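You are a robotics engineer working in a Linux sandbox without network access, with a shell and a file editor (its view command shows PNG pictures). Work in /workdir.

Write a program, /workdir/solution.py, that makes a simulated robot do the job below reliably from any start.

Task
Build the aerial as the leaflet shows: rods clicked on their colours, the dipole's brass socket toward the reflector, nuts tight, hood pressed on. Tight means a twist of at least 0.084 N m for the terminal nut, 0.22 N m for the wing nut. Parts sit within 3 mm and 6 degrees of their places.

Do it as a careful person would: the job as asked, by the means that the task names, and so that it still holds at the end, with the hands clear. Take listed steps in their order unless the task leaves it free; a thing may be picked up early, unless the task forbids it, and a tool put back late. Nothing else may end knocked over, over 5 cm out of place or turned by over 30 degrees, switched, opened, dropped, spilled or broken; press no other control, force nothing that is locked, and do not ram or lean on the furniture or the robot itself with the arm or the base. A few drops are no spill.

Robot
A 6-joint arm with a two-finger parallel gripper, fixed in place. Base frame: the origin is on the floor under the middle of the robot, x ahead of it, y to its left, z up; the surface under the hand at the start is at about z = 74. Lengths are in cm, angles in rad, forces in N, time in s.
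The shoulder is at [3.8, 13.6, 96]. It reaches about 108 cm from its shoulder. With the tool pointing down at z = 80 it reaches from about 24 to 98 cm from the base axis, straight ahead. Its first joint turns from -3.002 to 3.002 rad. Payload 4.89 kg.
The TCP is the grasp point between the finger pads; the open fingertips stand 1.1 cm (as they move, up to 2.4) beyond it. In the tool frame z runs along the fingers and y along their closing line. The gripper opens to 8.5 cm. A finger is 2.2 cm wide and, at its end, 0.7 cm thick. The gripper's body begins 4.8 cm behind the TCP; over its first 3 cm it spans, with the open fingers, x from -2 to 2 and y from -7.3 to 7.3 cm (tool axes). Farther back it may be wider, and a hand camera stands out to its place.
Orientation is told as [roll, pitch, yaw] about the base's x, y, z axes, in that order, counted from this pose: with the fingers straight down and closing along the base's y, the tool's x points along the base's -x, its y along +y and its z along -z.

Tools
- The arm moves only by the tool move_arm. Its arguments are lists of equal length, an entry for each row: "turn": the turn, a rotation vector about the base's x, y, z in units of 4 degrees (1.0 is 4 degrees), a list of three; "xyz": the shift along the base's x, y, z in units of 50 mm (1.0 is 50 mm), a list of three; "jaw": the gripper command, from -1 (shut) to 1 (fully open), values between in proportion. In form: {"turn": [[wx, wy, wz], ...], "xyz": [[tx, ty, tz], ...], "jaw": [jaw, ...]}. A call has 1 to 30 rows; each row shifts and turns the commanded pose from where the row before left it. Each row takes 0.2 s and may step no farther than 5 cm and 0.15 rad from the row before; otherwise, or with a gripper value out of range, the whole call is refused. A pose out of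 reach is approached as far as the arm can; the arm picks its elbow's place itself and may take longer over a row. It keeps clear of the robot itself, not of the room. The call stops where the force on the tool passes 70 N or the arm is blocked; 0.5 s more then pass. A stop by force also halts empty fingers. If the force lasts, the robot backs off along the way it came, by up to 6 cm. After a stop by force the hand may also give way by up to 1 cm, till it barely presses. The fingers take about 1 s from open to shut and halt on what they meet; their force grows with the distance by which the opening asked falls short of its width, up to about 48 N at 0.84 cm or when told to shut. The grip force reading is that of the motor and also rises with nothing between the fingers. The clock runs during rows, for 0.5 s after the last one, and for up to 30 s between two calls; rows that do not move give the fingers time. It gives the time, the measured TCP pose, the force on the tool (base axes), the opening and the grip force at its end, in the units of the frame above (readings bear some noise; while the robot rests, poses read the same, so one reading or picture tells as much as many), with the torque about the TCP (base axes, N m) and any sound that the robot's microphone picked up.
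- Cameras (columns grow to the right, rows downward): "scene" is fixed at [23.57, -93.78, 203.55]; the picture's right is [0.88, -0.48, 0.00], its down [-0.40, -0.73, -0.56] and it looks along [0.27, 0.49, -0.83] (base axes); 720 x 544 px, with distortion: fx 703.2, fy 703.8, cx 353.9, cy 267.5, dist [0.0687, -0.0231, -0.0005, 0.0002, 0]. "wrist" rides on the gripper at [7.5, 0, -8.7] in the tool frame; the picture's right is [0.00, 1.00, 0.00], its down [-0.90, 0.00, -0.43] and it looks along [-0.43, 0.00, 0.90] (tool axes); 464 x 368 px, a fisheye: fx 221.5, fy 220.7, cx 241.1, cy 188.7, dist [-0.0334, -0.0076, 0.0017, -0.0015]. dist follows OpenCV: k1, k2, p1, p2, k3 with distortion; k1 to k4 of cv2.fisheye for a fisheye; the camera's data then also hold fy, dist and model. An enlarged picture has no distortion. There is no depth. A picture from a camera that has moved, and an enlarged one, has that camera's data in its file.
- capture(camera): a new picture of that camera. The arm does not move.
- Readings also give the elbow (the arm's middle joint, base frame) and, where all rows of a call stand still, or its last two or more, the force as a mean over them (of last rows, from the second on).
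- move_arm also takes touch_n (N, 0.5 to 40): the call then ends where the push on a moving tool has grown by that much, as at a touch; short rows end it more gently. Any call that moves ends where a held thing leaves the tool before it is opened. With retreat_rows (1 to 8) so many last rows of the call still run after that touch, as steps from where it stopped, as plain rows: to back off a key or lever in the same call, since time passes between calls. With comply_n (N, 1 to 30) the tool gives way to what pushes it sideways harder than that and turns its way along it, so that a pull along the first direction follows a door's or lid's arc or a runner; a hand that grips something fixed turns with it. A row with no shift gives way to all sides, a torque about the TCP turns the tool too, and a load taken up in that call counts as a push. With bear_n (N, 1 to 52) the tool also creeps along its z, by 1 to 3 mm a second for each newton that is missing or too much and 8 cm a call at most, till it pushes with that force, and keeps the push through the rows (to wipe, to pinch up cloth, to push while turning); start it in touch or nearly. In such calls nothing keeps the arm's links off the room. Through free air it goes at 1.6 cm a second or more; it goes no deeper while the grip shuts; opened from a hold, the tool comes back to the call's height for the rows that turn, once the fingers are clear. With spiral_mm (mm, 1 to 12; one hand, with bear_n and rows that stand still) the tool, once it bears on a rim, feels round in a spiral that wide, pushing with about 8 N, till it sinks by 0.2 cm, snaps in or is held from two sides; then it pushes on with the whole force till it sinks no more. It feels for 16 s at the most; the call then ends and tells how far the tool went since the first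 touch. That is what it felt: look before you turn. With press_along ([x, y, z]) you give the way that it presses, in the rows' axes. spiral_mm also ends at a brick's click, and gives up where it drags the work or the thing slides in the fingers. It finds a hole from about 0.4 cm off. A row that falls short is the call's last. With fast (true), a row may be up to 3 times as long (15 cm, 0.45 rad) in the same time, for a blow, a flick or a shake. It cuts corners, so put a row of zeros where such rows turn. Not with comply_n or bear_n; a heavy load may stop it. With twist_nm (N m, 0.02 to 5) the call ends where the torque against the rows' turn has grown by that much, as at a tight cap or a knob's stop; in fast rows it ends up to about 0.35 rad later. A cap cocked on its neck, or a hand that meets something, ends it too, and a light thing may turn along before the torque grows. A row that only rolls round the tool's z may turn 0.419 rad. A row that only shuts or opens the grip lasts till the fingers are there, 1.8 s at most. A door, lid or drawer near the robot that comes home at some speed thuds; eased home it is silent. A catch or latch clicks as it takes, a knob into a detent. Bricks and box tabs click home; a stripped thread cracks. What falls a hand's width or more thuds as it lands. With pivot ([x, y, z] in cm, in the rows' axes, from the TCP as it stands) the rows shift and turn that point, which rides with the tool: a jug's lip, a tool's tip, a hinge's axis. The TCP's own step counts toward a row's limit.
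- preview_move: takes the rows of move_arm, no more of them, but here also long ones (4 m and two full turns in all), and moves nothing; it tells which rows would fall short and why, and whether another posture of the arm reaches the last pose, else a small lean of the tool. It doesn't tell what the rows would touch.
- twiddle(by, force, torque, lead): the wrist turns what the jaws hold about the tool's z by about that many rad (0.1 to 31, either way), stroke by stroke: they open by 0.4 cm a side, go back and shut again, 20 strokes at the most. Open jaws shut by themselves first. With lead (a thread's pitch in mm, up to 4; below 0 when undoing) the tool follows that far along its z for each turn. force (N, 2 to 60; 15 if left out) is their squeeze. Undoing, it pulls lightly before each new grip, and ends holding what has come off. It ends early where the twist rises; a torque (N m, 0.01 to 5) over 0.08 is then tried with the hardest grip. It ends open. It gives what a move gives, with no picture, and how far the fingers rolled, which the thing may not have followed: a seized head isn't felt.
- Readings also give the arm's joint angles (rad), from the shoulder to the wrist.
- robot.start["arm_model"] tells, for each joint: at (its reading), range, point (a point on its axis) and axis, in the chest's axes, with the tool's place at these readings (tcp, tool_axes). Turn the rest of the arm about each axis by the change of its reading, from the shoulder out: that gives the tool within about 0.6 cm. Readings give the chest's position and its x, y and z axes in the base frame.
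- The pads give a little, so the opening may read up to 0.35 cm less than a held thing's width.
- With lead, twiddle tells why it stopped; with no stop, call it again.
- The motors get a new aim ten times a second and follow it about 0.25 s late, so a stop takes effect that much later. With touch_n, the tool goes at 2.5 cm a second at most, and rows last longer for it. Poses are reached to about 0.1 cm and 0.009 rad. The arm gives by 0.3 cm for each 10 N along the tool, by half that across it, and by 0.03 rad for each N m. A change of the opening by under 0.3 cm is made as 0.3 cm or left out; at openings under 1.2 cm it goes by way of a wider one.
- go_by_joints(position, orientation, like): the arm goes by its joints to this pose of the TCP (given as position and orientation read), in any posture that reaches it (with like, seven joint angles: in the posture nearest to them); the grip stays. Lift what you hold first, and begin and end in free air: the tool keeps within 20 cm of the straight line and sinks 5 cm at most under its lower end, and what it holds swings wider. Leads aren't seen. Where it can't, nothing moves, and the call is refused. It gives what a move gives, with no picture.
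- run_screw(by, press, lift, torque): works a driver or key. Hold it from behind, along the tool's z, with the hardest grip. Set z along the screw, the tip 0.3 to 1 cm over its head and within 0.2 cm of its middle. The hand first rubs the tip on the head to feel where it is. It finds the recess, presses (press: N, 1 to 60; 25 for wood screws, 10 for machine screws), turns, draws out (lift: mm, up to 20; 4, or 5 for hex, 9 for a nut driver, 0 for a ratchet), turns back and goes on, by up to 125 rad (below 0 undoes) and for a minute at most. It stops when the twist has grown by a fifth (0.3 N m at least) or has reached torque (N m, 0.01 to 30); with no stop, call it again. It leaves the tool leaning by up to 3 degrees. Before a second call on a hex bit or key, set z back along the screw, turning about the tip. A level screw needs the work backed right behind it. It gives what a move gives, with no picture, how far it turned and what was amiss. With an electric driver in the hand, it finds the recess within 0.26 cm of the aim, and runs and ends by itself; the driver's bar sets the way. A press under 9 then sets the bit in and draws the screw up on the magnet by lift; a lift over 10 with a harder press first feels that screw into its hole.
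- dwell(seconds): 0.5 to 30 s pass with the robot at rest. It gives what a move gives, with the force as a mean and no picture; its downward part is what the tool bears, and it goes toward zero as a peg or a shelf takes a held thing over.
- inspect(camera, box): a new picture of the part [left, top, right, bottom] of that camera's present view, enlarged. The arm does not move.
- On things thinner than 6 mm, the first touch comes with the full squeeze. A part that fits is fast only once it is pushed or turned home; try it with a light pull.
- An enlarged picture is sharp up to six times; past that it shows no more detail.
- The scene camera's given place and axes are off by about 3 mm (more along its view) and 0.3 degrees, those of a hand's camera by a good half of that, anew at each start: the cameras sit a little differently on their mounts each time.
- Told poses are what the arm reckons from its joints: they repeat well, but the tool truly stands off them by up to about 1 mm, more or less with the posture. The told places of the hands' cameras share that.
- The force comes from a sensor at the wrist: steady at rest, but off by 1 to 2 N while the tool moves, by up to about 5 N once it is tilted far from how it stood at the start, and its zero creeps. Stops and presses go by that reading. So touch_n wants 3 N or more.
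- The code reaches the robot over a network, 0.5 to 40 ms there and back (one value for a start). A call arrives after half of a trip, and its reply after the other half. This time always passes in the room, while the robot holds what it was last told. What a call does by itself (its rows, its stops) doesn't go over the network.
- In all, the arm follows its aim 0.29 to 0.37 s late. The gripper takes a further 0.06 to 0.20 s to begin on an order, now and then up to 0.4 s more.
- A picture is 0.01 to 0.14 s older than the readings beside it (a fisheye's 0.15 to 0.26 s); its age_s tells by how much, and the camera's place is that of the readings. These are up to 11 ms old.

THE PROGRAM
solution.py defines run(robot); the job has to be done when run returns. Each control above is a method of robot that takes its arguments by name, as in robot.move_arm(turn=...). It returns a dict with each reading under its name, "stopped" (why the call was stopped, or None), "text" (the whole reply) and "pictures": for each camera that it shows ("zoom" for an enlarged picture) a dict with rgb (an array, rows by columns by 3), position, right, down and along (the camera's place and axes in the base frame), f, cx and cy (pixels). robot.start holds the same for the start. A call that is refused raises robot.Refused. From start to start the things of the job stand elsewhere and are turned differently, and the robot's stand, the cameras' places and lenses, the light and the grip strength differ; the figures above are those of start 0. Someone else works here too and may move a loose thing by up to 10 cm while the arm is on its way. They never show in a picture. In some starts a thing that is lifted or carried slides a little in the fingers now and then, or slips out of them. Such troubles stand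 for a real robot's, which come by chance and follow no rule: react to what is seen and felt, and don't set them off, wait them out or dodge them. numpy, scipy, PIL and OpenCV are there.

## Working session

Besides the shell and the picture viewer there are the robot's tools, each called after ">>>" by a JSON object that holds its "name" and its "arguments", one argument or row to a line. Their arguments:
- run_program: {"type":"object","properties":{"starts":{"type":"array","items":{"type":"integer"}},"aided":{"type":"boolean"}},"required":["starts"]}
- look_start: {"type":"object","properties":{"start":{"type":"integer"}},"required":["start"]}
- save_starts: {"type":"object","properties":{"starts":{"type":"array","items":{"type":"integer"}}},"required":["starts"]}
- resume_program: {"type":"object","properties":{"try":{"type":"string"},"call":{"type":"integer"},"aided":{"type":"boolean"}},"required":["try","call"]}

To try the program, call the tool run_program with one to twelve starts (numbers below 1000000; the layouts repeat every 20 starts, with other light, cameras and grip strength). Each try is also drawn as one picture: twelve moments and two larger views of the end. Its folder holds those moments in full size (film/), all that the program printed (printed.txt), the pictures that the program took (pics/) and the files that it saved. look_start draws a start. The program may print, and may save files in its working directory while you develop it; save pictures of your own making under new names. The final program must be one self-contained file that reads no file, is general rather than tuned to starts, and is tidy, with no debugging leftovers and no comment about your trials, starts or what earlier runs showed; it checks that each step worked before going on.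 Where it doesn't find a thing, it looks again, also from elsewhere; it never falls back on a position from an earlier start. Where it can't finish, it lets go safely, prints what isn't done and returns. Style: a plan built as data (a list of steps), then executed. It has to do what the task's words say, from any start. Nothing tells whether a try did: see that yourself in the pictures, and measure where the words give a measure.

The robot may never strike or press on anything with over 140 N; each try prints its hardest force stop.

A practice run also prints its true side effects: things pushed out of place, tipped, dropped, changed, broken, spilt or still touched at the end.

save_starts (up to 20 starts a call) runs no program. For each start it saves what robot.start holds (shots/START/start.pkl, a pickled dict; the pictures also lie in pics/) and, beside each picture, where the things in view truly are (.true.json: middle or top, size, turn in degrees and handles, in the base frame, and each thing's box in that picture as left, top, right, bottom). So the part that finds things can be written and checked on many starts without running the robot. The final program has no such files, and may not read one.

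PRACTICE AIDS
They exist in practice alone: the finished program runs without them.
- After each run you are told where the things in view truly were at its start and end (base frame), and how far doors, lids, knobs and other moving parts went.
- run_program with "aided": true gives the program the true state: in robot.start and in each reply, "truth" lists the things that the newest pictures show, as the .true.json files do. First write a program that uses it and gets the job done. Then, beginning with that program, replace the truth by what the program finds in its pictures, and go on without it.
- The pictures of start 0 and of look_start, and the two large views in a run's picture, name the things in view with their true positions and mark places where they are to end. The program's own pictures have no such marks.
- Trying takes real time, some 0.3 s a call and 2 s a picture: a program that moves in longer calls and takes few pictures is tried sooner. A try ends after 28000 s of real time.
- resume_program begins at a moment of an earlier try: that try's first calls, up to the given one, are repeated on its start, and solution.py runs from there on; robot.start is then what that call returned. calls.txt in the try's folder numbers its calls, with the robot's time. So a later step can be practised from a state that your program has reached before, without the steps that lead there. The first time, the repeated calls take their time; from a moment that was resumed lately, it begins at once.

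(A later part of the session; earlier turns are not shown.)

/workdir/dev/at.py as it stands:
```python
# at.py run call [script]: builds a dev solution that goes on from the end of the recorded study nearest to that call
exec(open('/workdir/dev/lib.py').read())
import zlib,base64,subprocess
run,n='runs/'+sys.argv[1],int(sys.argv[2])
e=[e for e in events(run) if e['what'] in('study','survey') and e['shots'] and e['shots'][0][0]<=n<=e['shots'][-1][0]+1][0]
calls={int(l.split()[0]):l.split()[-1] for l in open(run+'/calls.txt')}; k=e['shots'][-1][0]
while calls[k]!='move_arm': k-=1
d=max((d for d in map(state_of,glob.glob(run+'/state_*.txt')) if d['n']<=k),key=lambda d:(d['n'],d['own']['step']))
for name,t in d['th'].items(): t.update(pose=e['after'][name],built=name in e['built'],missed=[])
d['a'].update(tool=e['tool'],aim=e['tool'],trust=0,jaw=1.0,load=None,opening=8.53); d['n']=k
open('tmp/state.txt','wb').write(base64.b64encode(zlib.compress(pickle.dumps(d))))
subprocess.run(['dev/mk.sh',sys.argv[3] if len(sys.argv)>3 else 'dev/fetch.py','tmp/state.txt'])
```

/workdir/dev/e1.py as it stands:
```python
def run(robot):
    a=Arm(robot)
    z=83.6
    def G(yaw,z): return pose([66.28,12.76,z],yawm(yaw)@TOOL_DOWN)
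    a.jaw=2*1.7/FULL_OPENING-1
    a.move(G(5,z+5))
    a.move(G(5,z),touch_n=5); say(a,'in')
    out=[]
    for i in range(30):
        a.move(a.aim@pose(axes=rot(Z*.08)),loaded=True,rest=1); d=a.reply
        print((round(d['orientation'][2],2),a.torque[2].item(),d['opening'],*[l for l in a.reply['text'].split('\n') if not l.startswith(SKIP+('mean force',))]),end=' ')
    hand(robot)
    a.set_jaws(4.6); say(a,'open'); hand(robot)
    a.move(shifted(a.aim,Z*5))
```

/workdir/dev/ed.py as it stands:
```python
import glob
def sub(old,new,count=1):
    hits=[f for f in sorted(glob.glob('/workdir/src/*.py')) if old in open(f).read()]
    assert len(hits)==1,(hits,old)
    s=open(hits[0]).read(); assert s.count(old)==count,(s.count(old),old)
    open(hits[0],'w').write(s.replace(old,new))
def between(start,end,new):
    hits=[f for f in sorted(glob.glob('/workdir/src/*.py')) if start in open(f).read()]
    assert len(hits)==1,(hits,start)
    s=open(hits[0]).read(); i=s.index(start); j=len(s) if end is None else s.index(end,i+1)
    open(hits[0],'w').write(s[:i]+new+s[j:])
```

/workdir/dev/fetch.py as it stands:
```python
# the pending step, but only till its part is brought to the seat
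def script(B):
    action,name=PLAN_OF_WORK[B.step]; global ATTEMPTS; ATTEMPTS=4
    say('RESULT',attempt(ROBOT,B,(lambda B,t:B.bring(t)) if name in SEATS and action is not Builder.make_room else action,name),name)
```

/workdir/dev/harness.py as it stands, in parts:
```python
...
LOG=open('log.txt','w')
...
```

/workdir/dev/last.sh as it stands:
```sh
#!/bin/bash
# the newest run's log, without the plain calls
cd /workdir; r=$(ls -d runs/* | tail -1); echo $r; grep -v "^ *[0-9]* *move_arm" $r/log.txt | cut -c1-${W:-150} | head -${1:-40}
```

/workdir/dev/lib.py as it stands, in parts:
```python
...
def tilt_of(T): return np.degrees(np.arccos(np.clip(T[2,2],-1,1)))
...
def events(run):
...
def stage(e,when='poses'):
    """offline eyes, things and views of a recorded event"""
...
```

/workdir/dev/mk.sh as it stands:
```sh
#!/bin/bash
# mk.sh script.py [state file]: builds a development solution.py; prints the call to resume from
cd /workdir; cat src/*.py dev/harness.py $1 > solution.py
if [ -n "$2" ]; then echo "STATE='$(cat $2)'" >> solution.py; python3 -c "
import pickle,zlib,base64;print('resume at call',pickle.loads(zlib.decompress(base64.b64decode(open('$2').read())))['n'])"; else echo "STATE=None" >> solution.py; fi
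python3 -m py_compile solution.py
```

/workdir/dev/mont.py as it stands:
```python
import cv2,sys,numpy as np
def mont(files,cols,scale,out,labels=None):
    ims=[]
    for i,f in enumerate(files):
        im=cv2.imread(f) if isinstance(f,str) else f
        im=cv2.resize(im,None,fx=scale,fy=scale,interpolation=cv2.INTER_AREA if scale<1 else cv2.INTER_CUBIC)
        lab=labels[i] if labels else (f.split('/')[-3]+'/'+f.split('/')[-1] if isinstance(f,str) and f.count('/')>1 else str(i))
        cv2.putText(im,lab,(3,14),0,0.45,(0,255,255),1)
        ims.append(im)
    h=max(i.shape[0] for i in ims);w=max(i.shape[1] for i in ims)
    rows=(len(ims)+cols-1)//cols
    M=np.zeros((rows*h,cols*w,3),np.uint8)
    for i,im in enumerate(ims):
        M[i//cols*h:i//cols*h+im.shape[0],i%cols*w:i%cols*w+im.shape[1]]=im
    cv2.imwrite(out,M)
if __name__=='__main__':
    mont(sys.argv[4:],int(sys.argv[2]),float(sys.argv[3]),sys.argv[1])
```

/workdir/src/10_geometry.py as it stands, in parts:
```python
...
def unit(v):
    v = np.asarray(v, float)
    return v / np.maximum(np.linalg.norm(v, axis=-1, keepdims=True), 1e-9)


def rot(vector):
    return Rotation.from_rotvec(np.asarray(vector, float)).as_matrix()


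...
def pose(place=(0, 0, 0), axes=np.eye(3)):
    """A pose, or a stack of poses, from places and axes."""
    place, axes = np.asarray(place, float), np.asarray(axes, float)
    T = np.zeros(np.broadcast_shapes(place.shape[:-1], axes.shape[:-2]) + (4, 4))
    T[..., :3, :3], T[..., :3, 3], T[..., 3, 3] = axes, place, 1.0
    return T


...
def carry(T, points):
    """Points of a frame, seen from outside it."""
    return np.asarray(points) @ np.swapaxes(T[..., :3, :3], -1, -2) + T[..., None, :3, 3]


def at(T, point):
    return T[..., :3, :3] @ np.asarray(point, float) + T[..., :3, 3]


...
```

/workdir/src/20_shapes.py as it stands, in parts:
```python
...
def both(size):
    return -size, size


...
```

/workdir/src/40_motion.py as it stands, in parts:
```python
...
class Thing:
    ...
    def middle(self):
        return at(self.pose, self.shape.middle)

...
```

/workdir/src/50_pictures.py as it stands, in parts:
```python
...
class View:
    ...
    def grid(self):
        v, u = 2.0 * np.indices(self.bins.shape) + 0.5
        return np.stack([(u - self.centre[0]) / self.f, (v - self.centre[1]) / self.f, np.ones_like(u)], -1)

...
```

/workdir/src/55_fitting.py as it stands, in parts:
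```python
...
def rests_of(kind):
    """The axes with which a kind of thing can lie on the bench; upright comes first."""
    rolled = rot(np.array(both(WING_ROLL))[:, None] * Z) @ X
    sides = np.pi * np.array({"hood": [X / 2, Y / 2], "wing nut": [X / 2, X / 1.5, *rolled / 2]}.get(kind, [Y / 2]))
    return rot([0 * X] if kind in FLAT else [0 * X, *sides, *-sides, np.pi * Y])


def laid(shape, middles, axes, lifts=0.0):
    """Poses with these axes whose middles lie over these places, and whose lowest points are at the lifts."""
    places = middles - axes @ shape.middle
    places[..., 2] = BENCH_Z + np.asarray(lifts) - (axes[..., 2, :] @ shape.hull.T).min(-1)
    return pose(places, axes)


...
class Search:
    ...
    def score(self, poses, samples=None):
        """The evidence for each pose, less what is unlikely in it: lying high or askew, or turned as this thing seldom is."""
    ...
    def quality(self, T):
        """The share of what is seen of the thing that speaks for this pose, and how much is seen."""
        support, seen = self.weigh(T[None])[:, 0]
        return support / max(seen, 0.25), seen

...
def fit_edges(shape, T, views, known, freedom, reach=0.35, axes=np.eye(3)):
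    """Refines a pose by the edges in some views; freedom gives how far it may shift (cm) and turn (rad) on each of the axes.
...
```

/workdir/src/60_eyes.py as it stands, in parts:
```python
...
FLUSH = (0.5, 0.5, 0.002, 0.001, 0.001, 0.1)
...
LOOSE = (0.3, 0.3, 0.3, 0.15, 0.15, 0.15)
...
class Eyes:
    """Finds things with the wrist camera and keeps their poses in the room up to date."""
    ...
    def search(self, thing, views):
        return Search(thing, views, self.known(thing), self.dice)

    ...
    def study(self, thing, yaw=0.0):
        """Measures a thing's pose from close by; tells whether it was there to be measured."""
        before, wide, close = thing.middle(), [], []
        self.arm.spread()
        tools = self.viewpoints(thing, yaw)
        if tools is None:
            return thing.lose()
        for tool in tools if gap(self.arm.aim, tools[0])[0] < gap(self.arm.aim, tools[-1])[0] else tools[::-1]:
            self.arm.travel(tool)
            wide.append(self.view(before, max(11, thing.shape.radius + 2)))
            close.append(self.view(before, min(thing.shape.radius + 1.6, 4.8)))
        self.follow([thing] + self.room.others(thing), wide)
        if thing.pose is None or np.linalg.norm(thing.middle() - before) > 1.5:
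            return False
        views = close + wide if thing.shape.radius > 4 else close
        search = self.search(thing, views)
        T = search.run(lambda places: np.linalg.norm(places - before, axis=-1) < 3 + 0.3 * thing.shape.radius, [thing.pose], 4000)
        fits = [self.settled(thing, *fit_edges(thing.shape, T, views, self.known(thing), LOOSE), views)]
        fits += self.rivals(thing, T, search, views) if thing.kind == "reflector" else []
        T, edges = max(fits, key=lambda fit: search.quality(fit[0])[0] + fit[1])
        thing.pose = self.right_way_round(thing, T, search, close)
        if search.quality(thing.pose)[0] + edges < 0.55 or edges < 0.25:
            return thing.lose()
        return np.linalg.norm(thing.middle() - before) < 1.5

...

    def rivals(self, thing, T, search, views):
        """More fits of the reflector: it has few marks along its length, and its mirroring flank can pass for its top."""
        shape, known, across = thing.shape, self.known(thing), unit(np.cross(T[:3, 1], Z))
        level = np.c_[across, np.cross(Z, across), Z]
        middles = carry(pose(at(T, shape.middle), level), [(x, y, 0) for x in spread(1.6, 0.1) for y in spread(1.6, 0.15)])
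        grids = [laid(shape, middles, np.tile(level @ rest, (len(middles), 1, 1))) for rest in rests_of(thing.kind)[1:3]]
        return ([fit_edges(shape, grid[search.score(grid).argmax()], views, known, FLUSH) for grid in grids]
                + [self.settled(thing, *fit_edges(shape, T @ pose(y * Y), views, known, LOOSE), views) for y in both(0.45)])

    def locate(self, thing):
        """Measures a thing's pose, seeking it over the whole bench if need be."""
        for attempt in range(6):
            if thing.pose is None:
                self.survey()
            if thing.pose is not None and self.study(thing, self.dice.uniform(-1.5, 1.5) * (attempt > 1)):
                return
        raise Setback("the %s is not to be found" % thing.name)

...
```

```bash
cd /workdir && sed -i -E "s/^(sub|between)\('src\/[0-9a-z_]+\.py',/\1(/" tmp/e1.py && python3 tmp/e1.py && timeout 100 python3 dev/at.py 054_start110 209; grep -v "^ *[0-9]* *move_arm" runs/054_start110/log.txt | cut -c1-170 | sed -n 1,200p | grep -n -A12 "DROPPING wing"
```

```text
resume at call 208
28: 181 DROPPING wing nut near [55 -8 88] lean 0
29- 182 SETBACK the wing nut slipped out of the fingers op [4.72, 3.67, 3.67, 2.83]
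30- 209 identify missing ['wing nut']
31- 230 identify missing ['wing nut']
32- 251 identify missing []
33- 260 study wing nut None
34- 281 identify missing []
35- 281 study wing nut None
36- 302 identify missing []
37- 311 study wing nut False [99.5 7.7 75.0] tilt 56 lift 0.00 
38- 311 study wing nut None
39- 311 SETBACK the wing nut is not to be found op [None, 8.52, None, None]
40- 338 identify missing []
```

>>> {"name": "resume_program", "arguments": {
  "try": "054_start110",
  "call": 208
}}

```text
start 110: the program ran to its end; ended at 468 s after 127 calls; force stops 0; side effects: wj wing nut is still touched; picture: runs/059_start110/film.png
truly, at the start (base frame, cm): reflector bar middle [70.2, -53.8, 75.0], turned 177.0 degrees; balun board middle [64.3, -26.0, 74.6], turned 159.0 degrees; wing nut middle [35.7, -24.4, 74.7], turned -30.0 degrees; folded dipole middle [47.1, -45.4, 76.8], turned -91.0 degrees; terminal nut middle [46.1, -27.4, 74.6], turned -110.0 degrees; terminal nut middle [48.9, -22.4, 74.6], turned -17.0 degrees; weather hood middle [68.8, -13.8, 75.4], turned 132.0 degrees; director rod middle [46.2, 5.1, 75.0], turned 0.0 degrees; director rod middle [68.7, 22.0, 75.0], turned 146.0 degrees; director rod middle [64.6, 1.1, 75.0], turned 149.0 degrees; director rod middle [58.7, 38.6, 75.0], turned -82.0 degrees; director rod middle [37.4, 0.8, 75.0], turned 170.0 degrees
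truly, at the end (base frame, cm): reflector bar middle [56.3, 7.8, 79.8], turned -90.0 degrees; balun board middle [64.3, -26.0, 74.6], turned 159.0 degrees; wing nut middle [56.3, 7.8, 82.3], turned -90.0 degrees; folded dipole middle [47.1, -45.4, 76.8], turned -91.0 degrees; terminal nut middle [46.1, -27.4, 74.6], turned -110.0 degrees; terminal nut middle [48.9, -22.4, 74.6], turned -17.0 degrees; weather hood middle [68.8, -13.8, 75.4], turned 132.0 degrees; director rod middle [44.7, 29.0, 75.0], turned 15.0 degrees; director rod middle [68.7, 22.0, 75.0], turned 146.0 degrees; director rod middle [47.7, 46.9, 75.5], turned -75.0 degrees; director rod middle [58.7, 38.6, 75.0], turned -82.0 degrees; director rod middle [37.4, 0.8, 75.0], turned 170.0 degrees; long batten middle [61.5, 21.8, 75.2], turned -105.0 degrees; leaflet middle [89.6, -6.2, 87.3], turned -90.0 degrees
 258 SETBACK the wing nut has turned in the fingers op [4.72, 1.84, 1.2, 1.2]
<lambda>, wing nut: the wing nut has turned in the fingers
 288 SETBACK the fingers did not close on the wing nut as they should op [2.68, 0.79, 2.68, 2.68]
<lambda>, wing nut: the fingers did not close on the wing nut as they should
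 335 RESULT True wing nut
```

```bash
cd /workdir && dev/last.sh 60
```

```text
runs/059_start110
 229 identify missing ['wing nut']
 242 identify missing []
 251 study wing nut True [55.1 -7.1 75.2] tilt 90 lift 0.55 
 251 pick wing nut w3.75 lean 38/38 hold [0.80 -0.12 2.05] out [-1.5 0.4 2.6] to [54.3 -7.1 75.2] tilt 90
 258 SETBACK the wing nut has turned in the fingers op [4.72, 1.84, 1.2, 1.2]
 272 study wing nut False [40.1 -30.0 74.8] tilt 85 lift 0.00 
 281 study wing nut True [40.2 -30.0 74.7] tilt 90 lift -0.00 
 281 pick wing nut w1.66 lean 16/18 hold [-0.18 -0.00 2.33] out [0.0 0.0 3.0] to [39.5 -33.4 74.9] tilt 108
 288 SETBACK the fingers did not close on the wing nut as they should op [2.68, 0.79, 2.68, 2.68]
 297 study wing nut True [40.3 -31.0 74.6] tilt 120 lift 0.00 
 297 pick wing nut w3.70 lean 50/41 hold [-0.43 -0.00 2.25] out [0.0 -0.0 3.0] to [39.0 -33.6 74.3] tilt 28
 303   gripped 3.72
 305   in_hand wing nut near [0.09 0.06 0.00][-0.0 -0.0 0.0] 0.61 far [0.02 0.05 0.12][0.0 0.3 0.0] 0.70 
 319 study wing nut True [39.0 -33.6 74.8] tilt 0 lift 0.00 
 319 pick wing nut w3.70 lean 0/0 hold [-0.00 -0.00 2.10] out [0.0 0.0 3.0] to [56.4 7.8 80.8] tilt 0
 325   gripped 3.67
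 327   in_hand wing nut near [-0.11 -0.05 -0.00][0.0 -0.0 -0.0] 0.52 far [-0.17 -0.05 0.08][0.0 0.1 -0.0] 0.61 
 335   brought wing nut [-0.04 -0.05 0.59]
 335 RESULT True wing nut
```

```bash
cd /workdir && cat dev/t60.py dev/t42.py; cat src/20_shapes.py | sed -n 95,226p
```

```text
# close pictures of several study events: t60.py run:call ...
exec(open('/workdir/dev/lib.py').read())
ims=[]
for a in sys.argv[1:]:
    run,n=a.split(':'); n=int(n)
    e=[e for e in events('runs/'+run) if e['shots'] and e['shots'][0][0]<=n<=e['shots'][-1][0]+1][0]
    E,TH,V=stage(e,'after'); ims+=[draw(V[i],[x for x in TH.values()]) for i in (0,3,4)]
show(ims,6)
# offline replay of recorded studies: t42.py [kinds=a,b] runs...
exec(open('/workdir/dev/lib.py').read())
np.set_printoptions(precision=2,suppress=True,floatmode='fixed',sign=' ')
kinds=os.environ.get('K','').split(',') if os.environ.get('K') else None
class A: 
    aim=np.eye(4)
    def spread(s): pass
    def travel(s,T): pass
for run in sys.argv[1:]:
    EV=[e for e in events(run) if e['what']=='study' and len(e['files'])==6 and None not in e['files']]; n=bad=0
    for e in EV:
        E,TH,V=stage(e,'poses'); t=TH[e['name']]
        if kinds and t.kind not in kinds: continue
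        tr=true_of(e,t,t.pose)
        if not tr or np.linalg.norm(t.middle()-tr['centre'])>1.5: continue
        it=iter(V); E.arm=A(); E.viewpoints=lambda *a:np.array([np.eye(4)]*3); E.view=lambda *a:next(it)
        r=E.study(t); n+=1; old=e['after'][t.name]
        f=lambda T:'lost' if T is None else '%s %3d'%(at(T,t.shape.middle)-tr['centre'],tilt_of(T)-tr['tilt'])
        if kinds or t.pose is None or np.linalg.norm(t.middle()-tr['centre'])>.3 or abs(tilt_of(t.pose)-tr['tilt'])>5: bad+=1; print(run[-2:],e['n'],'%-10s'%t.name,r,'new',f(t.pose),'old',f(old),tr['tilt'],flush=True)
    print(run[-2:],'n',n,'shown',bad,flush=True)
        self.frames = np.array([s.frame for s in solids])
        self.halves = np.array([s.half for s in solids])
        self.rounds = np.array([s.round for s in solids])
        self.corners = [carry(s.frame, [n * s.half[0] + z * Z for n in ring(1, 9, 12) for z in both(s.half[2])] if s.round
                              else list(itertools.product(*map(both, s.half)))) for s in solids]
        self.hull = np.concatenate(self.corners)
        self.low, self.high = self.hull.min(0), self.hull.max(0)
        self.middle, self.radius = (self.low + self.high) / 2, np.linalg.norm(self.high - self.low) / 2
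        self.outline = self.bare([solid_skin(s, max(spacing, 0.6), True) for s in solids], -0.03)[0][:, :3]
        self.skin, self.skin_solid = self.bare([solid_skin(s, spacing, False) for s in solids], 0.005)
        self.edges, self.edge_solid = self.bare([solid_edges(s, spacing * 0.6) for s in solids], -0.03)
        self.edges = np.concatenate([self.edges, *marks])
        self.edge_solid = np.r_[self.edge_solid, np.full(len(self.edges) - len(self.edge_solid), -1)]

    def bare(self, samples, margin):
        """The samples of the solids that are not buried in another solid, and the solid of each."""
        owner = np.concatenate([np.full(len(rows), i) for i, rows in enumerate(samples)])
        rows = np.concatenate(samples)
        distances = self.distances(rows[:, :3] + (0.01 * rows[:, 3:6] if margin > 0 else 0))
        distances[owner, np.arange(len(rows))] = np.inf
        keep = distances.min(0) > margin
        return rows[keep], owner[keep]

    def distances(self, points):
        """Signed distance of each point (columns) from each solid (rows)."""
        back = inv(self.frames)
        p = np.abs(back[:, :3, :3] @ points.T + back[:, :3, 3:])
        p[self.rounds, 0] = np.hypot(p[self.rounds, 0], p[self.rounds, 1])
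        p[self.rounds, 1] = -1e3
        q = p - self.halves[..., None]
        return np.sqrt(np.square(np.maximum(q, 0)).sum(1)) + np.minimum(q.max(1), 0)

    def spans(self, eye, rays, which=slice(None), slack=0.0):
        """Where rays from the eye enter and leave each solid, in lengths of the ray."""
        frames, rounds = self.frames[which], self.rounds[which, None]
        start = (eye - frames[:, None, :3, 3]) @ frames[:, :3, :3]
        ray = rays @ frames[:, :3, :3] + 1e-9
        half = np.maximum(self.halves - slack, 0.01)[which, None]
        t0, t1 = (-half - start) / ray, (half - start) / ray
        enter, leave = np.minimum(t0, t1).max(-1), np.maximum(t0, t1).min(-1)
        if rounds.any():
            a = np.square(ray[..., :2]).sum(-1)
            b = (start * ray)[..., :2].sum(-1) / a
            root = np.sqrt(np.maximum(b * b - (np.square(start[..., :2]).sum(-1) - half[..., 0] ** 2) / a, 0))
            enter = np.where(rounds, np.maximum(enter, -b - root), enter)
            leave = np.where(rounds, np.minimum(leave, -b + root), leave)
        return enter, leave

    def hides(self, points, eye, own=None):
        """Which points the shape hides from the eye; own names a solid for each point that is passed over."""
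        enter, leave = self.spans(eye, points - eye, slack=0.02 + 0.4 * np.array([[s.bevel] for s in self.solids]))
        hit = (leave > np.maximum(enter, 0)) & (enter < 0.998)
        if own is not None:
            hit &= np.arange(len(self.solids))[:, None] != own
        return hit.any(0)

    def shown(self):
        """The area that each sample of the skin shows toward each of the DIRECTIONS."""
        places, normals, areas = self.skin[:, :3], self.skin[:, 3:6], self.skin[:, 6]
        return np.array([np.maximum(normals @ d, 0) * areas * ~self.hides(places, self.middle + 40 * d, self.skin_solid)
                         for d in DIRECTIONS], np.float32)


def saddle(colour, length):
    """The two legs with which a part straddles the boom."""
    return [box(colour, both(length / 2), (s * 0.78, s * 1.26), (-1.2, 0), 0.12) for s in both(1)]


def rod_shape(colour, length):
    ends = [tube(c, (0, s * a, 1.2), (0, s * b, 1.2), r) for s in both(1)
            for c, a, b, r in (("metal", 1.25, length / 2 - 0.5, 0.3), (colour, length / 2 - 0.5, length / 2, 0.36))]
    return Shape([box(colour, both(1.0), both(1.26), (0, 1.8), 0.15)] + saddle(colour, 2.0) + ends, spacing=0.45)


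def dipole_shape():
    bend = [(1.5 * np.cos(a), 9.05 + 1.5 * np.sin(a)) for a in np.linspace(0, np.pi, 7)]
    path = [(1.5, 3.7)] + bend + [(-1.5, 3.7)]
    loops = [tube("metal", (a[0], s * a[1], 0.9), (b[0], s * b[1], 0.9), 0.3) for s in both(1) for a, b in zip(path, path[1:])]
    return Shape([box("black", both(2.1), both(3.7), (0, 1.6), 0.15), box("black", both(1.87), both(3.47), (1.4, 2.0), 0.08),
                  tube("brass", (-2.1, 0, 1.0), (-3.1, 0, 1.0), 0.45)] + saddle("black", 3.0) + loops
                 + [tube("metal", (0, y, 2.0), (0, y, 3.05), 0.2) for y in both(2.1)], spacing=0.7)


def jig_shape():
    bands = [box(colour, (x - 1.5, x + 1.5), both(0.76), (4.49, 6.01), 0.1) for colour, x in STATIONS.items()]
    borders = [stripe((x + end, 0.76 * n[1], 5.25 + 0.76 * n[2]), np.cross(X, n), 0.62, n)
               for x in STATIONS.values() for end in both(1.5) for n in (Y, Z, -Y)]
    pips = [tube("metal", (x, 0, 6), (x, 0, 6.38), 0.3) for x in STATIONS.values()]
    posts = [box("navy", (x - 0.75, x + 0.75), both(1.72), (0.6, 5.45), 0.12) for x in (-4.4, 20.25)]
    caps = [box("black", xs, both(0.77), (4.48, 6.02), 0.08) for xs in ((-11.05, -10.7), (30.4, 30.75))]
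    screws = [tube("metal", (x, y, 0.6), (x, y, 0.75), 0.3) for x in (-4.4, 20.25) for y in both(2.7)]
    return Shape([box("navy", (-7.45, 23.95), both(3.5), (0, 0.6), 0.1), box("metal", (-10.7, 30.4), both(0.75), (4.5, 6), 0.1),
                  box("metal", (3.5, 12.5), (-2.85, -1.45), (0.6, 0.61)), tube("metal", (STUD_X, 0, 6), (STUD_X, 0, 7.8), 0.3)]
                 + bands + pips + posts + caps + screws, borders, spacing=0.8)


def batten_shape(length):
    return Shape([box("wood", both(length / 2), both(3.0), (0, 0.8), 0.05),
                  box("wood", both(length / 2), both(0.72), (0.8, 2.4), 0.08)], spacing=1.0)


STUD_X, BOOM_TOP = -7.8, 6.0
STATIONS = {"black": 0.0, "red": 6.5, "orange": 12.0, "yellow": 17.5, "green": 23.0, "blue": 28.5}
ROD_LENGTHS = {"red": 17.6, "orange": 16.6, "yellow": 15.6, "green": 14.6, "blue": 13.6}
BENCH_HALF = np.array([67.5, 35.5])
SHAPES = {
    "bench": Shape([box("bench", *map(both, BENCH_HALF - 1.2), (-0.02, 0))], spacing=3.0),
    "pad": Shape([box("black", both(1.1), both(0.36), (-1.85, -0.1))], spacing=0.3),
    "jig": jig_shape(),
    "long batten": batten_shape(20.5),
    "short batten": batten_shape(11.0),
    "board": Shape([box("wood", both(13.5), both(2.8), (0, 0.8), 0.05)], spacing=1.0),
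    "leaflet": Shape([box("paper", both(21.0), both(0.15), (0, 29.7), frame=pose((0, -9.6, 0), rot(-0.47 * X))),
                      box("paper", both(21.0), (-9.6, 9.6), (0, 0.2))], spacing=3.0),
    "reflector": Shape([box("metal", both(0.9), both(12.0), (0, 0.8), 0.06)] + saddle("metal", 1.8),
                       [rim((0, 0, 0.8), 0.38)], spacing=0.7),
    "wing nut": Shape([tube("metal", (0, 0, 0), (0, 0, 0.8), 0.69)]
                      + [box("metal", both(0.57), both(0.18), both(0.6), 0.06, pose((s * 1.13, 0, 0.96), rot(s * 0.22 * Y)))
                         for s in both(1)], [rim((0, 0, 0.8), 0.31)], spacing=0.25),
    "dipole": dipole_shape(),
    "balun": Shape([box("circuit", both(1.2), both(2.9), (0, 0.16)), box("core", both(0.9), both(0.65), (0.16, 1.3), 0.25)],
                   [rim((0, y, 0.16), 0.28) for y in both(2.1)], spacing=0.4),
    "nut": Shape([tube("brass", (0, 0, 0), (0, 0, 1.7), 0.645)], [rim((0, 0, 1.7), 0.21)], spacing=0.25),
    "hood": Shape([box("grey", both(2.1), both(3.7), (0, 2.9), 0.03)], spacing=0.7),
    **{colour + " rod": rod_shape(colour, length) for colour, length in ROD_LENGTHS.items()},
}


SEATS = {"reflector": (STUD_X, 0, BOOM_TOP), "wing nut": (STUD_X, 0, 6.8), "dipole": (0, 0, BOOM_TOP), "balun": (0, 0, 8.0),
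         "first nut": (0, -2.1, 8.16), "second nut": (0, 2.1, 8.16), "hood": (0, 0, 7.6),
         **{colour + " rod": (STATIONS[colour], 0, BOOM_TOP) for colour in ROD_LENGTHS}}
```

```bash
cd /workdir && cat src/50_pictures.py
```

```text
# ---------------------------------------------------------------- pictures

# Each material: how much its colour scatters, then its colours from deep shade to full light.
PALETTE = {
    "bench": (0.1, (18, 34, 27), (40, 67, 57), (54, 87, 75), (69, 104, 91), (108, 146, 130)),
    "red": (0.3, (20, 3, 2), (58, 7, 6), (140, 29, 23), (163, 42, 38), (183, 80, 75)),
    "orange": (0.35, (31, 9, 2), (73, 30, 5), (164, 84, 22), (191, 99, 33), (198, 125, 67)),
    "yellow": (0.4, (26, 20, 1), (70, 60, 3), (160, 146, 16), (190, 173, 34), (203, 189, 80)),
    "green": (0.25, (2, 15, 3), (6, 48, 11), (25, 103, 37), (44, 126, 56), (76, 148, 85)),
    "blue": (0.28, (1, 3, 10), (4, 16, 46), (23, 58, 124), (40, 77, 150), (72, 104, 166)),
    "navy": (0.16, (2, 6, 12), (9, 20, 33), (23, 41, 61), (36, 56, 81), (56, 75, 98)),
    "black": (0.1, (2, 3, 3), (5, 7, 6), (16, 18, 18), (44, 48, 46), (105, 113, 107)),
    "brass": (0.42, (9, 8, 0), (31, 32, 3), (95, 71, 7), (200, 173, 47), (255, 225, 69)),
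    "wood": (0.16, (26, 21, 9), (69, 56, 31), (125, 105, 66), (155, 133, 87), (190, 160, 107)),
    "grey": (0.16, (17, 23, 21), (35, 42, 40), (101, 110, 109), (132, 141, 140), (178, 186, 184)),
    "metal": (0.26, (15, 24, 23), (60, 73, 71), (122, 134, 129), (214, 225, 218), (238, 251, 246)),
    "paper": (0.16, (16, 25, 28), (66, 70, 62), (146, 155, 141), (175, 181, 164), (203, 208, 192)),
    "circuit": (0.22, (6, 29, 12), (18, 68, 34), (30, 92, 49), (52, 114, 70), (67, 135, 86)),
    "core": (0.5, (2, 3, 1), (6, 7, 4), (42, 22, 15), (123, 63, 32), (195, 113, 58)),
}
MATERIALS = list(PALETTE)
VIVID = ["brass", "circuit", *ROD_LENGTHS]  # these can be told from the floor and the walls, too
SHADE_RANKS = (0.0, 0.12, 0.5, 0.88, 1.0)
BENCH_GREEN = np.array([55, 88, 76])
LEVELS = 56


def colour_bins(rgb):
    """The cell of each colour in a cube that is finer toward black."""
    cells = np.minimum(np.sqrt(np.maximum(rgb, 0) / 290) * LEVELS, LEVELS - 1).astype(np.int32)
    return (cells[..., 0] * LEVELS + cells[..., 1]) * LEVELS + cells[..., 2]


def colour_density(scatter, *shades, n=100000):
    """How likely a material is to show each cell of the colour cube."""
    dice = np.random.default_rng(0)
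    light = dice.random(n)
    roots = np.array([np.interp(light, SHADE_RANKS, channel) for channel in np.sqrt(shades).T]).T
    blur = scatter * np.exp(0.4 * dice.normal(size=(n, 1))) * (dice.normal(size=(n, 3)) + 1.5 * dice.normal(size=(n, 1)))
    counts = np.bincount(colour_bins(np.maximum(roots + blur, 0) ** 2), minlength=LEVELS ** 3)
    return gaussian_filter(counts.reshape((LEVELS,) * 3) / n, 0.5).ravel()


@functools.cache
def densities():
    return np.array([colour_density(*PALETTE[name]) for name in MATERIALS], np.float32)


@functools.cache
def stray_density():
    """How likely a colour is for something that has not been accounted for."""
    return 0.25 * densities().mean(0) + 0.05 / LEVELS ** 3


@functools.cache
def hand_shape(opening):
    """The part of the hand that the wrist camera sees, in the tool's frame."""
    tip, y = fingertip(opening), opening / 2
    spans = [(1.2, y - 0.06, y + 0.85, tip - 3.9, tip + 0.1), (0.9, y + 0.6, y + 1.45, tip - 3.9, tip - 0.5),
             (1.6, y - 0.2, y + 3.3, tip - 6, tip - 3.7), (2.1, 0, 7.5, -10, -4.0)]
    return Shape([box("black", both(x), (s * y0, s * y1), (z0, z1)) for x, y0, y1, z0, z1 in spans for s in both(1)], spacing=9)


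def camera_of(picture):
    return pose(picture["position"], np.c_[picture["right"], picture["down"], picture["along"]])


class View:
    """An enlarged picture of the wrist camera. Colours are weighed at half its size, edges are sought in full."""

    def __init__(self, picture, tool, opening):
        self.picture, self.tool, self.opening = picture, tool, opening
        self.rgb, self.f, self.centre = picture["rgb"], picture["f"], np.array([picture["cx"], picture["cy"]])
        self.told = inv(tool) @ camera_of(picture)
        self.small = cv2.resize(self.rgb, None, fx=0.5, fy=0.5, interpolation=cv2.INTER_AREA)
        self.adjust(pose(), np.ones(3))

    def adjust(self, correction, gains):
        """Applies the correction of the camera's mount and the white balance."""
        self.camera = self.tool @ correction @ self.told
        glare = self.small.min(-1, keepdims=True) > 230
        self.eye, self.bins = self.camera[:3, 3], colour_bins(np.where(glare, PALETTE["metal"][-1], self.small * gains))
        self.smooth = cv2.GaussianBlur(np.sqrt(self.rgb * gains / 255 + 0.02).astype(np.float32), (0, 0), 0.9)
        self.layers = {}

    def project(self, points):
        """Pixels and depths of points."""
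        local = carry(inv(self.camera), points)
        return local[..., :2] / np.maximum(local[..., 2:], 1.0) * self.f + self.centre, local[..., 2]

    def cells(self, pixels):
        """Flat places of pixels in the half-size picture, and whether they are in it."""
        rows, columns = self.bins.shape
        u, v = np.floor((pixels[..., 0] + 0.5) / 2).astype(int), np.floor((pixels[..., 1] + 0.5) / 2).astype(int)
        inside = (u >= 0) & (u < columns) & (v >= 0) & (v < rows)
        return np.where(inside, v * columns + u, 0), inside

    def grid(self):
        v, u = 2.0 * np.indices(self.bins.shape) + 0.5
        return np.stack([(u - self.centre[0]) / self.f, (v - self.centre[1]) / self.f, np.ones_like(u)], -1)

    def floor(self, height=0.0):
        """Where each half-size pixel meets a level at this height above the bench."""
        rays = self.grid @ self.camera[:3, :3].T
        return self.eye + rays * (BENCH_Z + height - self.eye[2]) / np.minimum(rays[..., 2:], -0.05)

    def layer(self, shape, T):
        """Windows of the half-size picture with the depth at which each solid of a shape is seen, and its material."""
        key = id(shape), T.tobytes()
        if key not in self.layers:
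            local, windows = inv(T) @ self.camera, []
            for i, corners in enumerate(shape.corners):
                pixels, depth = self.project(carry(T, corners))
                low, high = np.clip([pixels.min(0) / 2, pixels.max(0) / 2 + 2], 0, self.bins.shape[::-1]).astype(int)
                if (high > low).all() and depth.max() > 1:
                    window = np.s_[low[1]:high[1], low[0]:high[0]]
                    rays = self.grid[window]
                    enter, leave = shape.spans(local[:3, 3], rays.reshape(-1, 3) @ local[:3, :3].T, slice(i, i + 1))
                    seen = np.where((leave > enter) & (enter > 0), enter, np.inf).reshape(rays.shape[:2])
                    windows.append((window, seen, MATERIALS.index(shape.solids[i].colour)))
            self.layers[key] = windows
        return self.layers[key]

    def expect(self, things):
        """Depth and material that the hand and the known things lead one to expect at each half-size pixel."""
        depth, material = np.full(self.bins.shape, np.inf, np.float32), np.zeros(self.bins.shape, int)
        for shape, T in [(hand_shape(round(self.opening, 1)), self.tool)] + [(t.shape, t.pose) for t in things]:
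            for window, seen, index in self.layer(shape, T):
                material[window][seen < depth[window]] = index
                depth[window] = np.minimum(depth[window], seen)
        return depth, material


class Evidence:
    """How much each pixel of a view speaks for each material of a shape (-1 to 1), given the known things."""

    def __init__(self, view, shape, known):
        self.view, self.shape = view, shape
        depth, material = view.expect(known)
        self.depth = cv2.erode(depth, np.ones((3, 3))).ravel()
        kernel = np.ones((5, 5))
        near = [cv2.erode(material.astype(np.uint8), kernel), cv2.dilate(material.astype(np.uint8), kernel), material]
        expected = np.max([densities()[m, view.bins] for m in near], 0) + stray_density()[view.bins]
        self.colours = sorted({s.colour for s in shape.solids}, key=[s.colour for s in shape.solids].index)
        likely = np.array([densities()[MATERIALS.index(c), view.bins] for c in self.colours])
        telling = np.isfinite(depth) | np.isin(self.colours, VIVID)[:, None, None]
        self.maps = ((likely - expected) / (likely + expected) * telling).reshape(len(self.colours), -1)
        self.colour_of = np.array([self.colours.index(s.colour) for s in shape.solids])[shape.skin_solid]
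        self.shiny = np.array([s.colour == "metal" for s in shape.solids])[shape.skin_solid]

    def weigh(self, poses, some=slice(None)):
        """For each pose, the area that speaks for it less that against it, and the whole area seen."""
        shape, view = self.shape, self.view
        result = np.zeros((2, len(poses)))
        pixels, depth = view.project(at(poses, shape.middle))
        reach = 1.4 * shape.radius * view.f / np.maximum(depth, 1)[:, None]
        near = ((pixels > -reach) & (pixels < len(view.rgb) + reach)).all(-1)
        if near.any():
            poses = poses[near]
            areas = shape.shown[:, some][np.argmax((at(inv(poses), view.eye) - shape.middle) @ DIRECTIONS.T, -1)]
            local = carry((inv(view.camera) @ poses).astype(np.float32), shape.skin[some, :3].astype(np.float32))
            cells, inside = view.cells(local[..., :2] / np.maximum(local[..., 2:], 1) * view.f + view.centre.astype(np.float32))
            areas = areas * (inside & (local[..., 2] < self.depth[cells] + 0.3))
            if self.shiny.any():
                upward = poses[:, 2, :3] @ shape.skin[some, 3:6].T
                areas = areas * np.where(self.shiny[some], np.clip(2.5 * upward - 0.2, 0, 1), 1)
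            result[:, near] = (areas * self.maps[self.colour_of[some], cells]).sum(-1), areas.sum(-1)
        return result

    def spots(self):
        """Rows of the camera's place, a place on the bench that shows the main material, and the area that it stands for."""
        strong = cv2.blur(self.maps[0].reshape(self.view.bins.shape), (3, 3)) > 0.3
        places, eye = self.view.floor(1.5)[strong], self.view.eye
        return np.c_[eye + 0 * places, places, np.square(places - eye).sum(-1) * (2 / self.view.f) ** 2]
```

```bash
cd /workdir && timeout 300 python3 dev/t60.py 054_start107:637 054_start107:649 054_start107:670 054_start107:686 && python3 -c "
import cv2; im=cv2.imread('/workdir/tmp/m1.png'); print(im.shape); cv2.imwrite('/workdir/tmp/m1.png',cv2.resize(im,None,fx=.7,fy=.7,interpolation=cv2.INTER_AREA))"
```

```text
(928, 2784, 3)
```

View /workdir/tmp/m1.png

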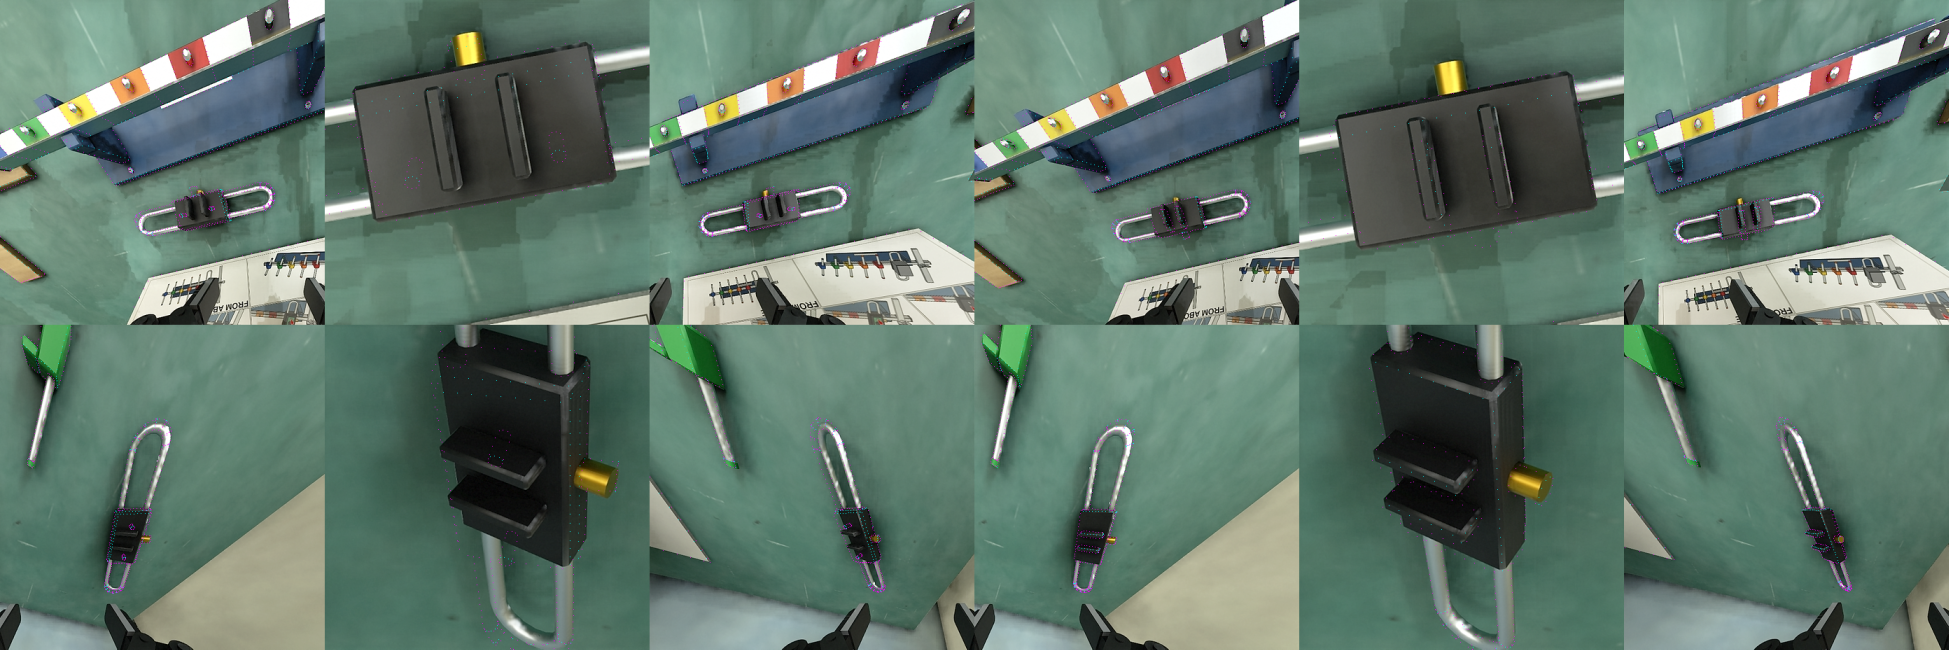

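```bash
cd /workdir && cat > tmp/e1.py <<'EOF'
exec(open('/workdir/dev/ed.py').read())
sub('''    sides = np.pi * np.array({"hood": [X / 2, Y / 2], "wing nut": [X / 2, X / 1.5, *rolled / 2]}.get(kind, [Y / 2]))
''','''    ways = {"hood": [X / 2, Y / 2], "dipole": [Y / 2, Y / 1.2], "wing nut": [X / 2, X / 1.5, *rolled / 2]}
    sides = np.pi * np.array(ways.get(kind, [Y / 2]))
''')
between('    def rivals(self','    def locate(self','''    def rivals(self, thing, T, search, views):
        """More fits of a long thing of one colour, which looks much the same overturned or shifted along its length."""
        shape, known, across = thing.shape, self.known(thing), unit(np.cross(T[:3, 1], Z))
        level = np.c_[across, np.cross(Z, across), Z]
        middles = carry(pose(at(T, shape.middle), level), [(x, y, 0) for x in spread(1.6, 0.1) for y in spread(1.6, 0.15)])
        rests = rests_of(thing.kind)
        rests = rests[1:3] if thing.kind == "reflector" else [*rests[1:], *rot(np.pi * Z) @ rests[1:]]
        grids = [laid(shape, middles, np.tile(level @ rest, (len(middles), 1, 1))) for rest in rests]
        return ([fit_edges(shape, grid[search.score(grid).argmax()], views, known, FLUSH) for grid in grids]
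                + [self.settled(thing, *fit_edges(shape, T @ pose(y * Y), views, known, LOOSE), views) for y in both(0.45)])

''')
sub('''if thing.kind == "reflector" else []
        T, edges''','''if thing.kind in ("reflector", "dipole") else []
        T, edges''')
EOF
python3 tmp/e1.py; cat > dev/t67.py <<'EOF'
# dipole studies: all fits with scores
exec(open('/workdir/dev/lib.py').read())
np.set_printoptions(precision=2,suppress=True,floatmode='fixed',sign=' ',linewidth=200)
class A: 
    aim=np.eye(4)
    def spread(s): pass
    def travel(s,T): pass
_r=Eyes.rivals; _s=Eyes.settled; LOG=[]
def rivals(s,t,T,search,views):
    first=LOG[-1]; r=_r(s,t,T,search,views)
    print('    ',' | '.join('%d %.2f+%.2f'%(tilt_of(T),search.quality(T)[0],e) for T,e in [first]+sorted(r[:-2],key=lambda f:-search.quality(f[0])[0]-f[1])[:4])); return r
Eyes.rivals=rivals
def settled(s,*a): r=_s(s,*a); LOG.append(r); return r
Eyes.settled=settled
for run in sys.argv[1:]:
    for e in [e for e in events(run) if e['what']=='study' and e['name']=='dipole' and len(e['files'])==6 and None not in e['files']]:
        E,TH,V=stage(e,'poses'); t=TH[e['name']]
        it=iter(V); E.arm=A(); E.viewpoints=lambda *a:np.array([np.eye(4)]*3); E.view=lambda *a:next(it)
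        t0=time.time(); r=E.study(t); print(run[5:],e['n'],r,None if t.pose is None else (t.middle(),round(tilt_of(t.pose))),'old',None if e['after']['dipole'] is None else round(tilt_of(e['after']['dipole'])),'%.0fs'%(time.time()-t0),flush=True)
EOF
ls runs | head -80 | tr '\n' ' '; timeout 550 python3 dev/t67.py runs/054_start107 runs/050_start10[1247] runs/045_start96
```

```text
002_start1 003_start0 004_start0 005_start0 006_start0 007_start0 008_start0 009_start0 010_start0 011_start0 012_start0 013_start0 014_start0 015_start0 016_start0 017_start0 018_start14 018_start5 019_start20 019_start21 019_start22 019_start23 019_start24 019_start26 019_start27 019_start28 019_start29 019_start30 019_start31 019_start32 020_start31 021_start20 021_start31 022_start20 022_start31 023_start41 023_start42 023_start43 023_start44 023_start46 023_start47 023_start48 023_start49 023_start50 023_start51 024_start20 025_start20 026_start20 027_start42 028_start42 029_start42 030_start42 031_start42 032_start42 033_start42 034_start42 035_start0 035_start41 035_start44 035_start47 036_start0 037_start62 037_start63 037_start66 037_start69 038_start63 039_start61 039_start64 039_start65 039_start67 039_start68 039_start70 040_start68 041_start68 042_start71 042_start72 042_start73 042_start74 042_start75 042_start76      0 0.85+0.50 | 179 0.81+0.37 | 179 0.78+0.35 | 149 0.73+0.28 | 149 0.72+0.27
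054_start107 593 True (array([ 94.72,  14.73,  76.13]), 0) old 0 10s
     149 0.85+0.53 | 149 0.88+0.52 | 149 0.85+0.53 | 179 0.77+0.34 | 179 0.76+0.33
054_start107 630 True (array([ 65.97,  34.58,  75.73]), 150) old 0 7s
     150 0.87+0.51 | 149 0.87+0.51 | 149 0.84+0.51 | 179 0.76+0.34 | 179 0.76+0.34
054_start107 642 True (array([ 65.97,  34.60,  75.74]), 150) old 180 6s
     149 0.82+0.45 | 149 0.82+0.45 | 149 0.75+0.42 | 179 0.52+0.22 | 179 0.50+0.22
054_start107 663 False (array([ 38.39,  79.71,  76.18]), 150) old 13 7s
     149 0.82+0.45 | 149 0.82+0.45 | 149 0.74+0.43 | 179 0.49+0.22 | 179 0.48+0.22
054_start107 679 True (array([ 38.28,  79.72,  76.19]), 150) old 147 7s
     0 0.81+0.49 | 179 0.81+0.33 | 179 0.77+0.30 | 150 0.73+0.29 | 150 0.70+0.29
050_start101 367 True (array([ 83.08,  12.59,  76.11]), 0) old 0 7s
     46 0.86+0.53 | 149 0.58+0.27 | 90 0.58+0.24 | 150 0.57+0.24 | 90 0.57+0.23
050_start101 404 True (array([ 55.54,  38.49,  76.25]), 46) old 46 7s
     0 0.84+0.51 | 179 0.85+0.41 | 179 0.82+0.38 | 150 0.74+0.28 | 150 0.74+0.27
050_start101 426 True (array([ 79.53,  18.69,  76.12]), 0) old 0 7s
     0 0.84+0.48 | 179 0.82+0.36 | 179 0.79+0.34 | 150 0.75+0.29 | 150 0.71+0.27
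050_start102 304 True (array([ 62.37, -31.60,  76.13]), 0) old 0 7s
     149 0.82+0.43 | 149 0.82+0.43 | 149 0.75+0.40 | 179 0.60+0.28 | 179 0.58+0.27
050_start102 341 True (array([ 76.48, -36.24,  76.19]), 150) old 147 7s
     90 0.83+0.51 | 90 0.83+0.51 | 89 0.66+0.33 | 90 0.41+0.29 | 90 0.36+0.26
050_start102 363 True (array([ 76.46, -37.97,  76.60]), 90) old 90 7s
     0 0.85+0.49 | 179 0.82+0.33 | 179 0.76+0.32 | 150 0.69+0.30 | 150 0.65+0.29
050_start102 385 True (array([ 79.33, -37.98,  76.12]), 0) old 0 7s
     0 0.86+0.50 | 179 0.85+0.36 | 179 0.81+0.35 | 150 0.72+0.31 | 150 0.69+0.31
050_start104 408 True (array([ 56.21, -60.14,  76.13]), 0) old 0 7s
```

```bash
cd /workdir && cat > tmp/e1.py <<'EOF'
exec(open('/workdir/dev/ed.py').read())
between('    def rivals(self','    def locate(self','''    def rivals(self, thing, T, search, views):
        """More fits of the reflector: it has few marks along its length, and its mirroring flank can pass for its top."""
        shape, known, across = thing.shape, self.known(thing), unit(np.cross(T[:3, 1], Z))
        level = np.c_[across, np.cross(Z, across), Z]
        middles = carry(pose(at(T, shape.middle), level), [(x, y, 0) for x in spread(1.6, 0.1) for y in spread(1.6, 0.15)])
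        grids = [laid(shape, middles, np.tile(level @ rest, (len(middles), 1, 1))) for rest in rests_of(thing.kind)[1:3]]
        return ([fit_edges(shape, grid[search.score(grid).argmax()], views, known, FLUSH) for grid in grids]
                + [self.settled(thing, *fit_edges(shape, T @ pose(y * Y), views, known, LOOSE), views) for y in both(0.45)])

''')
sub('''if thing.kind in ("reflector", "dipole") else []
        T, edges''','''if thing.kind == "reflector" else []
        T, edges''')
EOF
python3 tmp/e1.py; timeout 100 python3 dev/at.py 054_start107 637
```

```text
resume at call 635
```

>>> {"name": "resume_program", "arguments": {
  "try": "054_start107",
  "call": 635
}}

```text
start 107: the program ran to its end; ended at 976 s after 75 calls; force stops 0; side effects: wj dipole is still touched; picture: runs/060_start107/film.png
truly, at the start (base frame, cm): reflector bar middle [60.5, 21.7, 75.6], turned -172.0 degrees; balun board middle [77.8, -11.6, 75.2], turned -142.0 degrees; wing nut middle [94.1, -4.6, 74.7], turned -43.0 degrees; folded dipole middle [94.9, 14.7, 76.1], turned -173.0 degrees; terminal nut middle [92.1, -8.0, 74.6], turned -138.0 degrees; terminal nut middle [62.1, -3.4, 74.6], turned 158.0 degrees; weather hood middle [69.3, -7.0, 75.4], turned -102.0 degrees; director rod middle [46.1, 28.4, 75.0], turned -73.0 degrees; director rod middle [16.8, 62.6, 75.0], turned 161.0 degrees; director rod middle [54.9, 44.8, 75.0], turned -12.0 degrees; director rod middle [43.1, 62.0, 75.0], turned 126.0 degrees; director rod middle [37.3, 36.2, 75.0], turned -25.0 degrees; short batten middle [76.2, 5.5, 75.2], turned -45.0 degrees
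truly, at the end (base frame, cm): reflector bar middle [44.8, 41.8, 79.8], turned -45.0 degrees; balun board middle [77.8, -11.6, 75.2], turned -142.0 degrees; wing nut middle [44.9, 41.8, 81.7], turned -65.0 degrees; folded dipole middle [50.1, 36.7, 81.1], turned -45.0 degrees; terminal nut middle [92.3, -8.3, 74.6], turned -48.0 degrees; terminal nut middle [62.1, -3.4, 74.6], turned 158.0 degrees; weather hood middle [69.3, -7.0, 75.4], turned -102.0 degrees; director rod middle [23.2, 45.8, 75.5], turned -165.0 degrees; director rod middle [16.8, 62.6, 75.0], turned 161.0 degrees; director rod middle [10.5, 50.1, 75.5], turned -135.0 degrees; director rod middle [43.1, 62.0, 75.0], turned 126.0 degrees; director rod middle [53.0, 7.6, 75.5], turned -135.0 degrees; long batten middle [35.9, 54.3, 75.2], turned -45.0 degrees; leaflet middle [77.0, 50.6, 87.3], turned -46.0 degrees; short batten middle [76.2, 5.5, 75.2], turned -45.0 degrees
 647 SETBACK the dipole has moved op [None, 5.21, 5.21, None]
<lambda>, dipole: the dipole has moved
 710 RESULT True dipole
```

```bash
cd /workdir && dev/last.sh 60
```

```text
runs/060_start107
 644 study dipole True [65.9 34.5 76.1] tilt 0 lift 0.00 
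 644 pick dipole w4.20 lean 0/0 hold [2.58 0.50 1.29] out [-0.0 0.0 3.0] to [50.3 36.3 80.0] tilt 0
 647   still_there dipole False
 647 SETBACK the dipole has moved op [None, 5.21, 5.21, None]
 656 study dipole True [66.0 34.6 75.7] tilt 150 lift -0.00 
 656 pick dipole w7.40 lean 20/40 hold [-0.47 -0.00 1.33] out [0.0 0.0 3.0] to [40.7 79.2 77.1] tilt 89
 662   gripped 7.39
 665   in_hand dipole near [-0.07 -0.06 -0.00][-0.0 0.1 0.0] 0.50 far [-0.07 -0.06 0.01][-0.0 2.1 0.0] 0.55 
 678 study dipole True [39.7 79.4 76.6] tilt 89 lift -0.00 
 678 pick dipole w7.40 lean 39/49 hold [-0.41 0.00 1.34] out [-0.0 0.0 3.0] to [36.0 79.1 75.2] tilt 0
 684   gripped 7.39
 686   in_hand dipole near [0.02 0.00 0.00][0.0 -0.0 -0.0] 0.39 far [-0.12 -0.01 0.26][0.0 0.6 -0.0] 0.48 
 699 study dipole True [35.5 79.5 76.1] tilt 0 lift -0.01 
 699 pick dipole w4.20 lean 0/0 hold [2.58 0.50 1.29] out [0.0 0.0 3.0] to [50.3 36.3 80.0] tilt 0
 705   gripped 4.2
 707   in_hand dipole near [-0.01 0.09 -0.00][0.0 -0.1 0.0] 0.56 far [-0.02 0.09 0.01][0.0 -0.6 0.0] 0.59 
 710   brought dipole [0.02 0.01 0.17]
 710 RESULT True dipole
```

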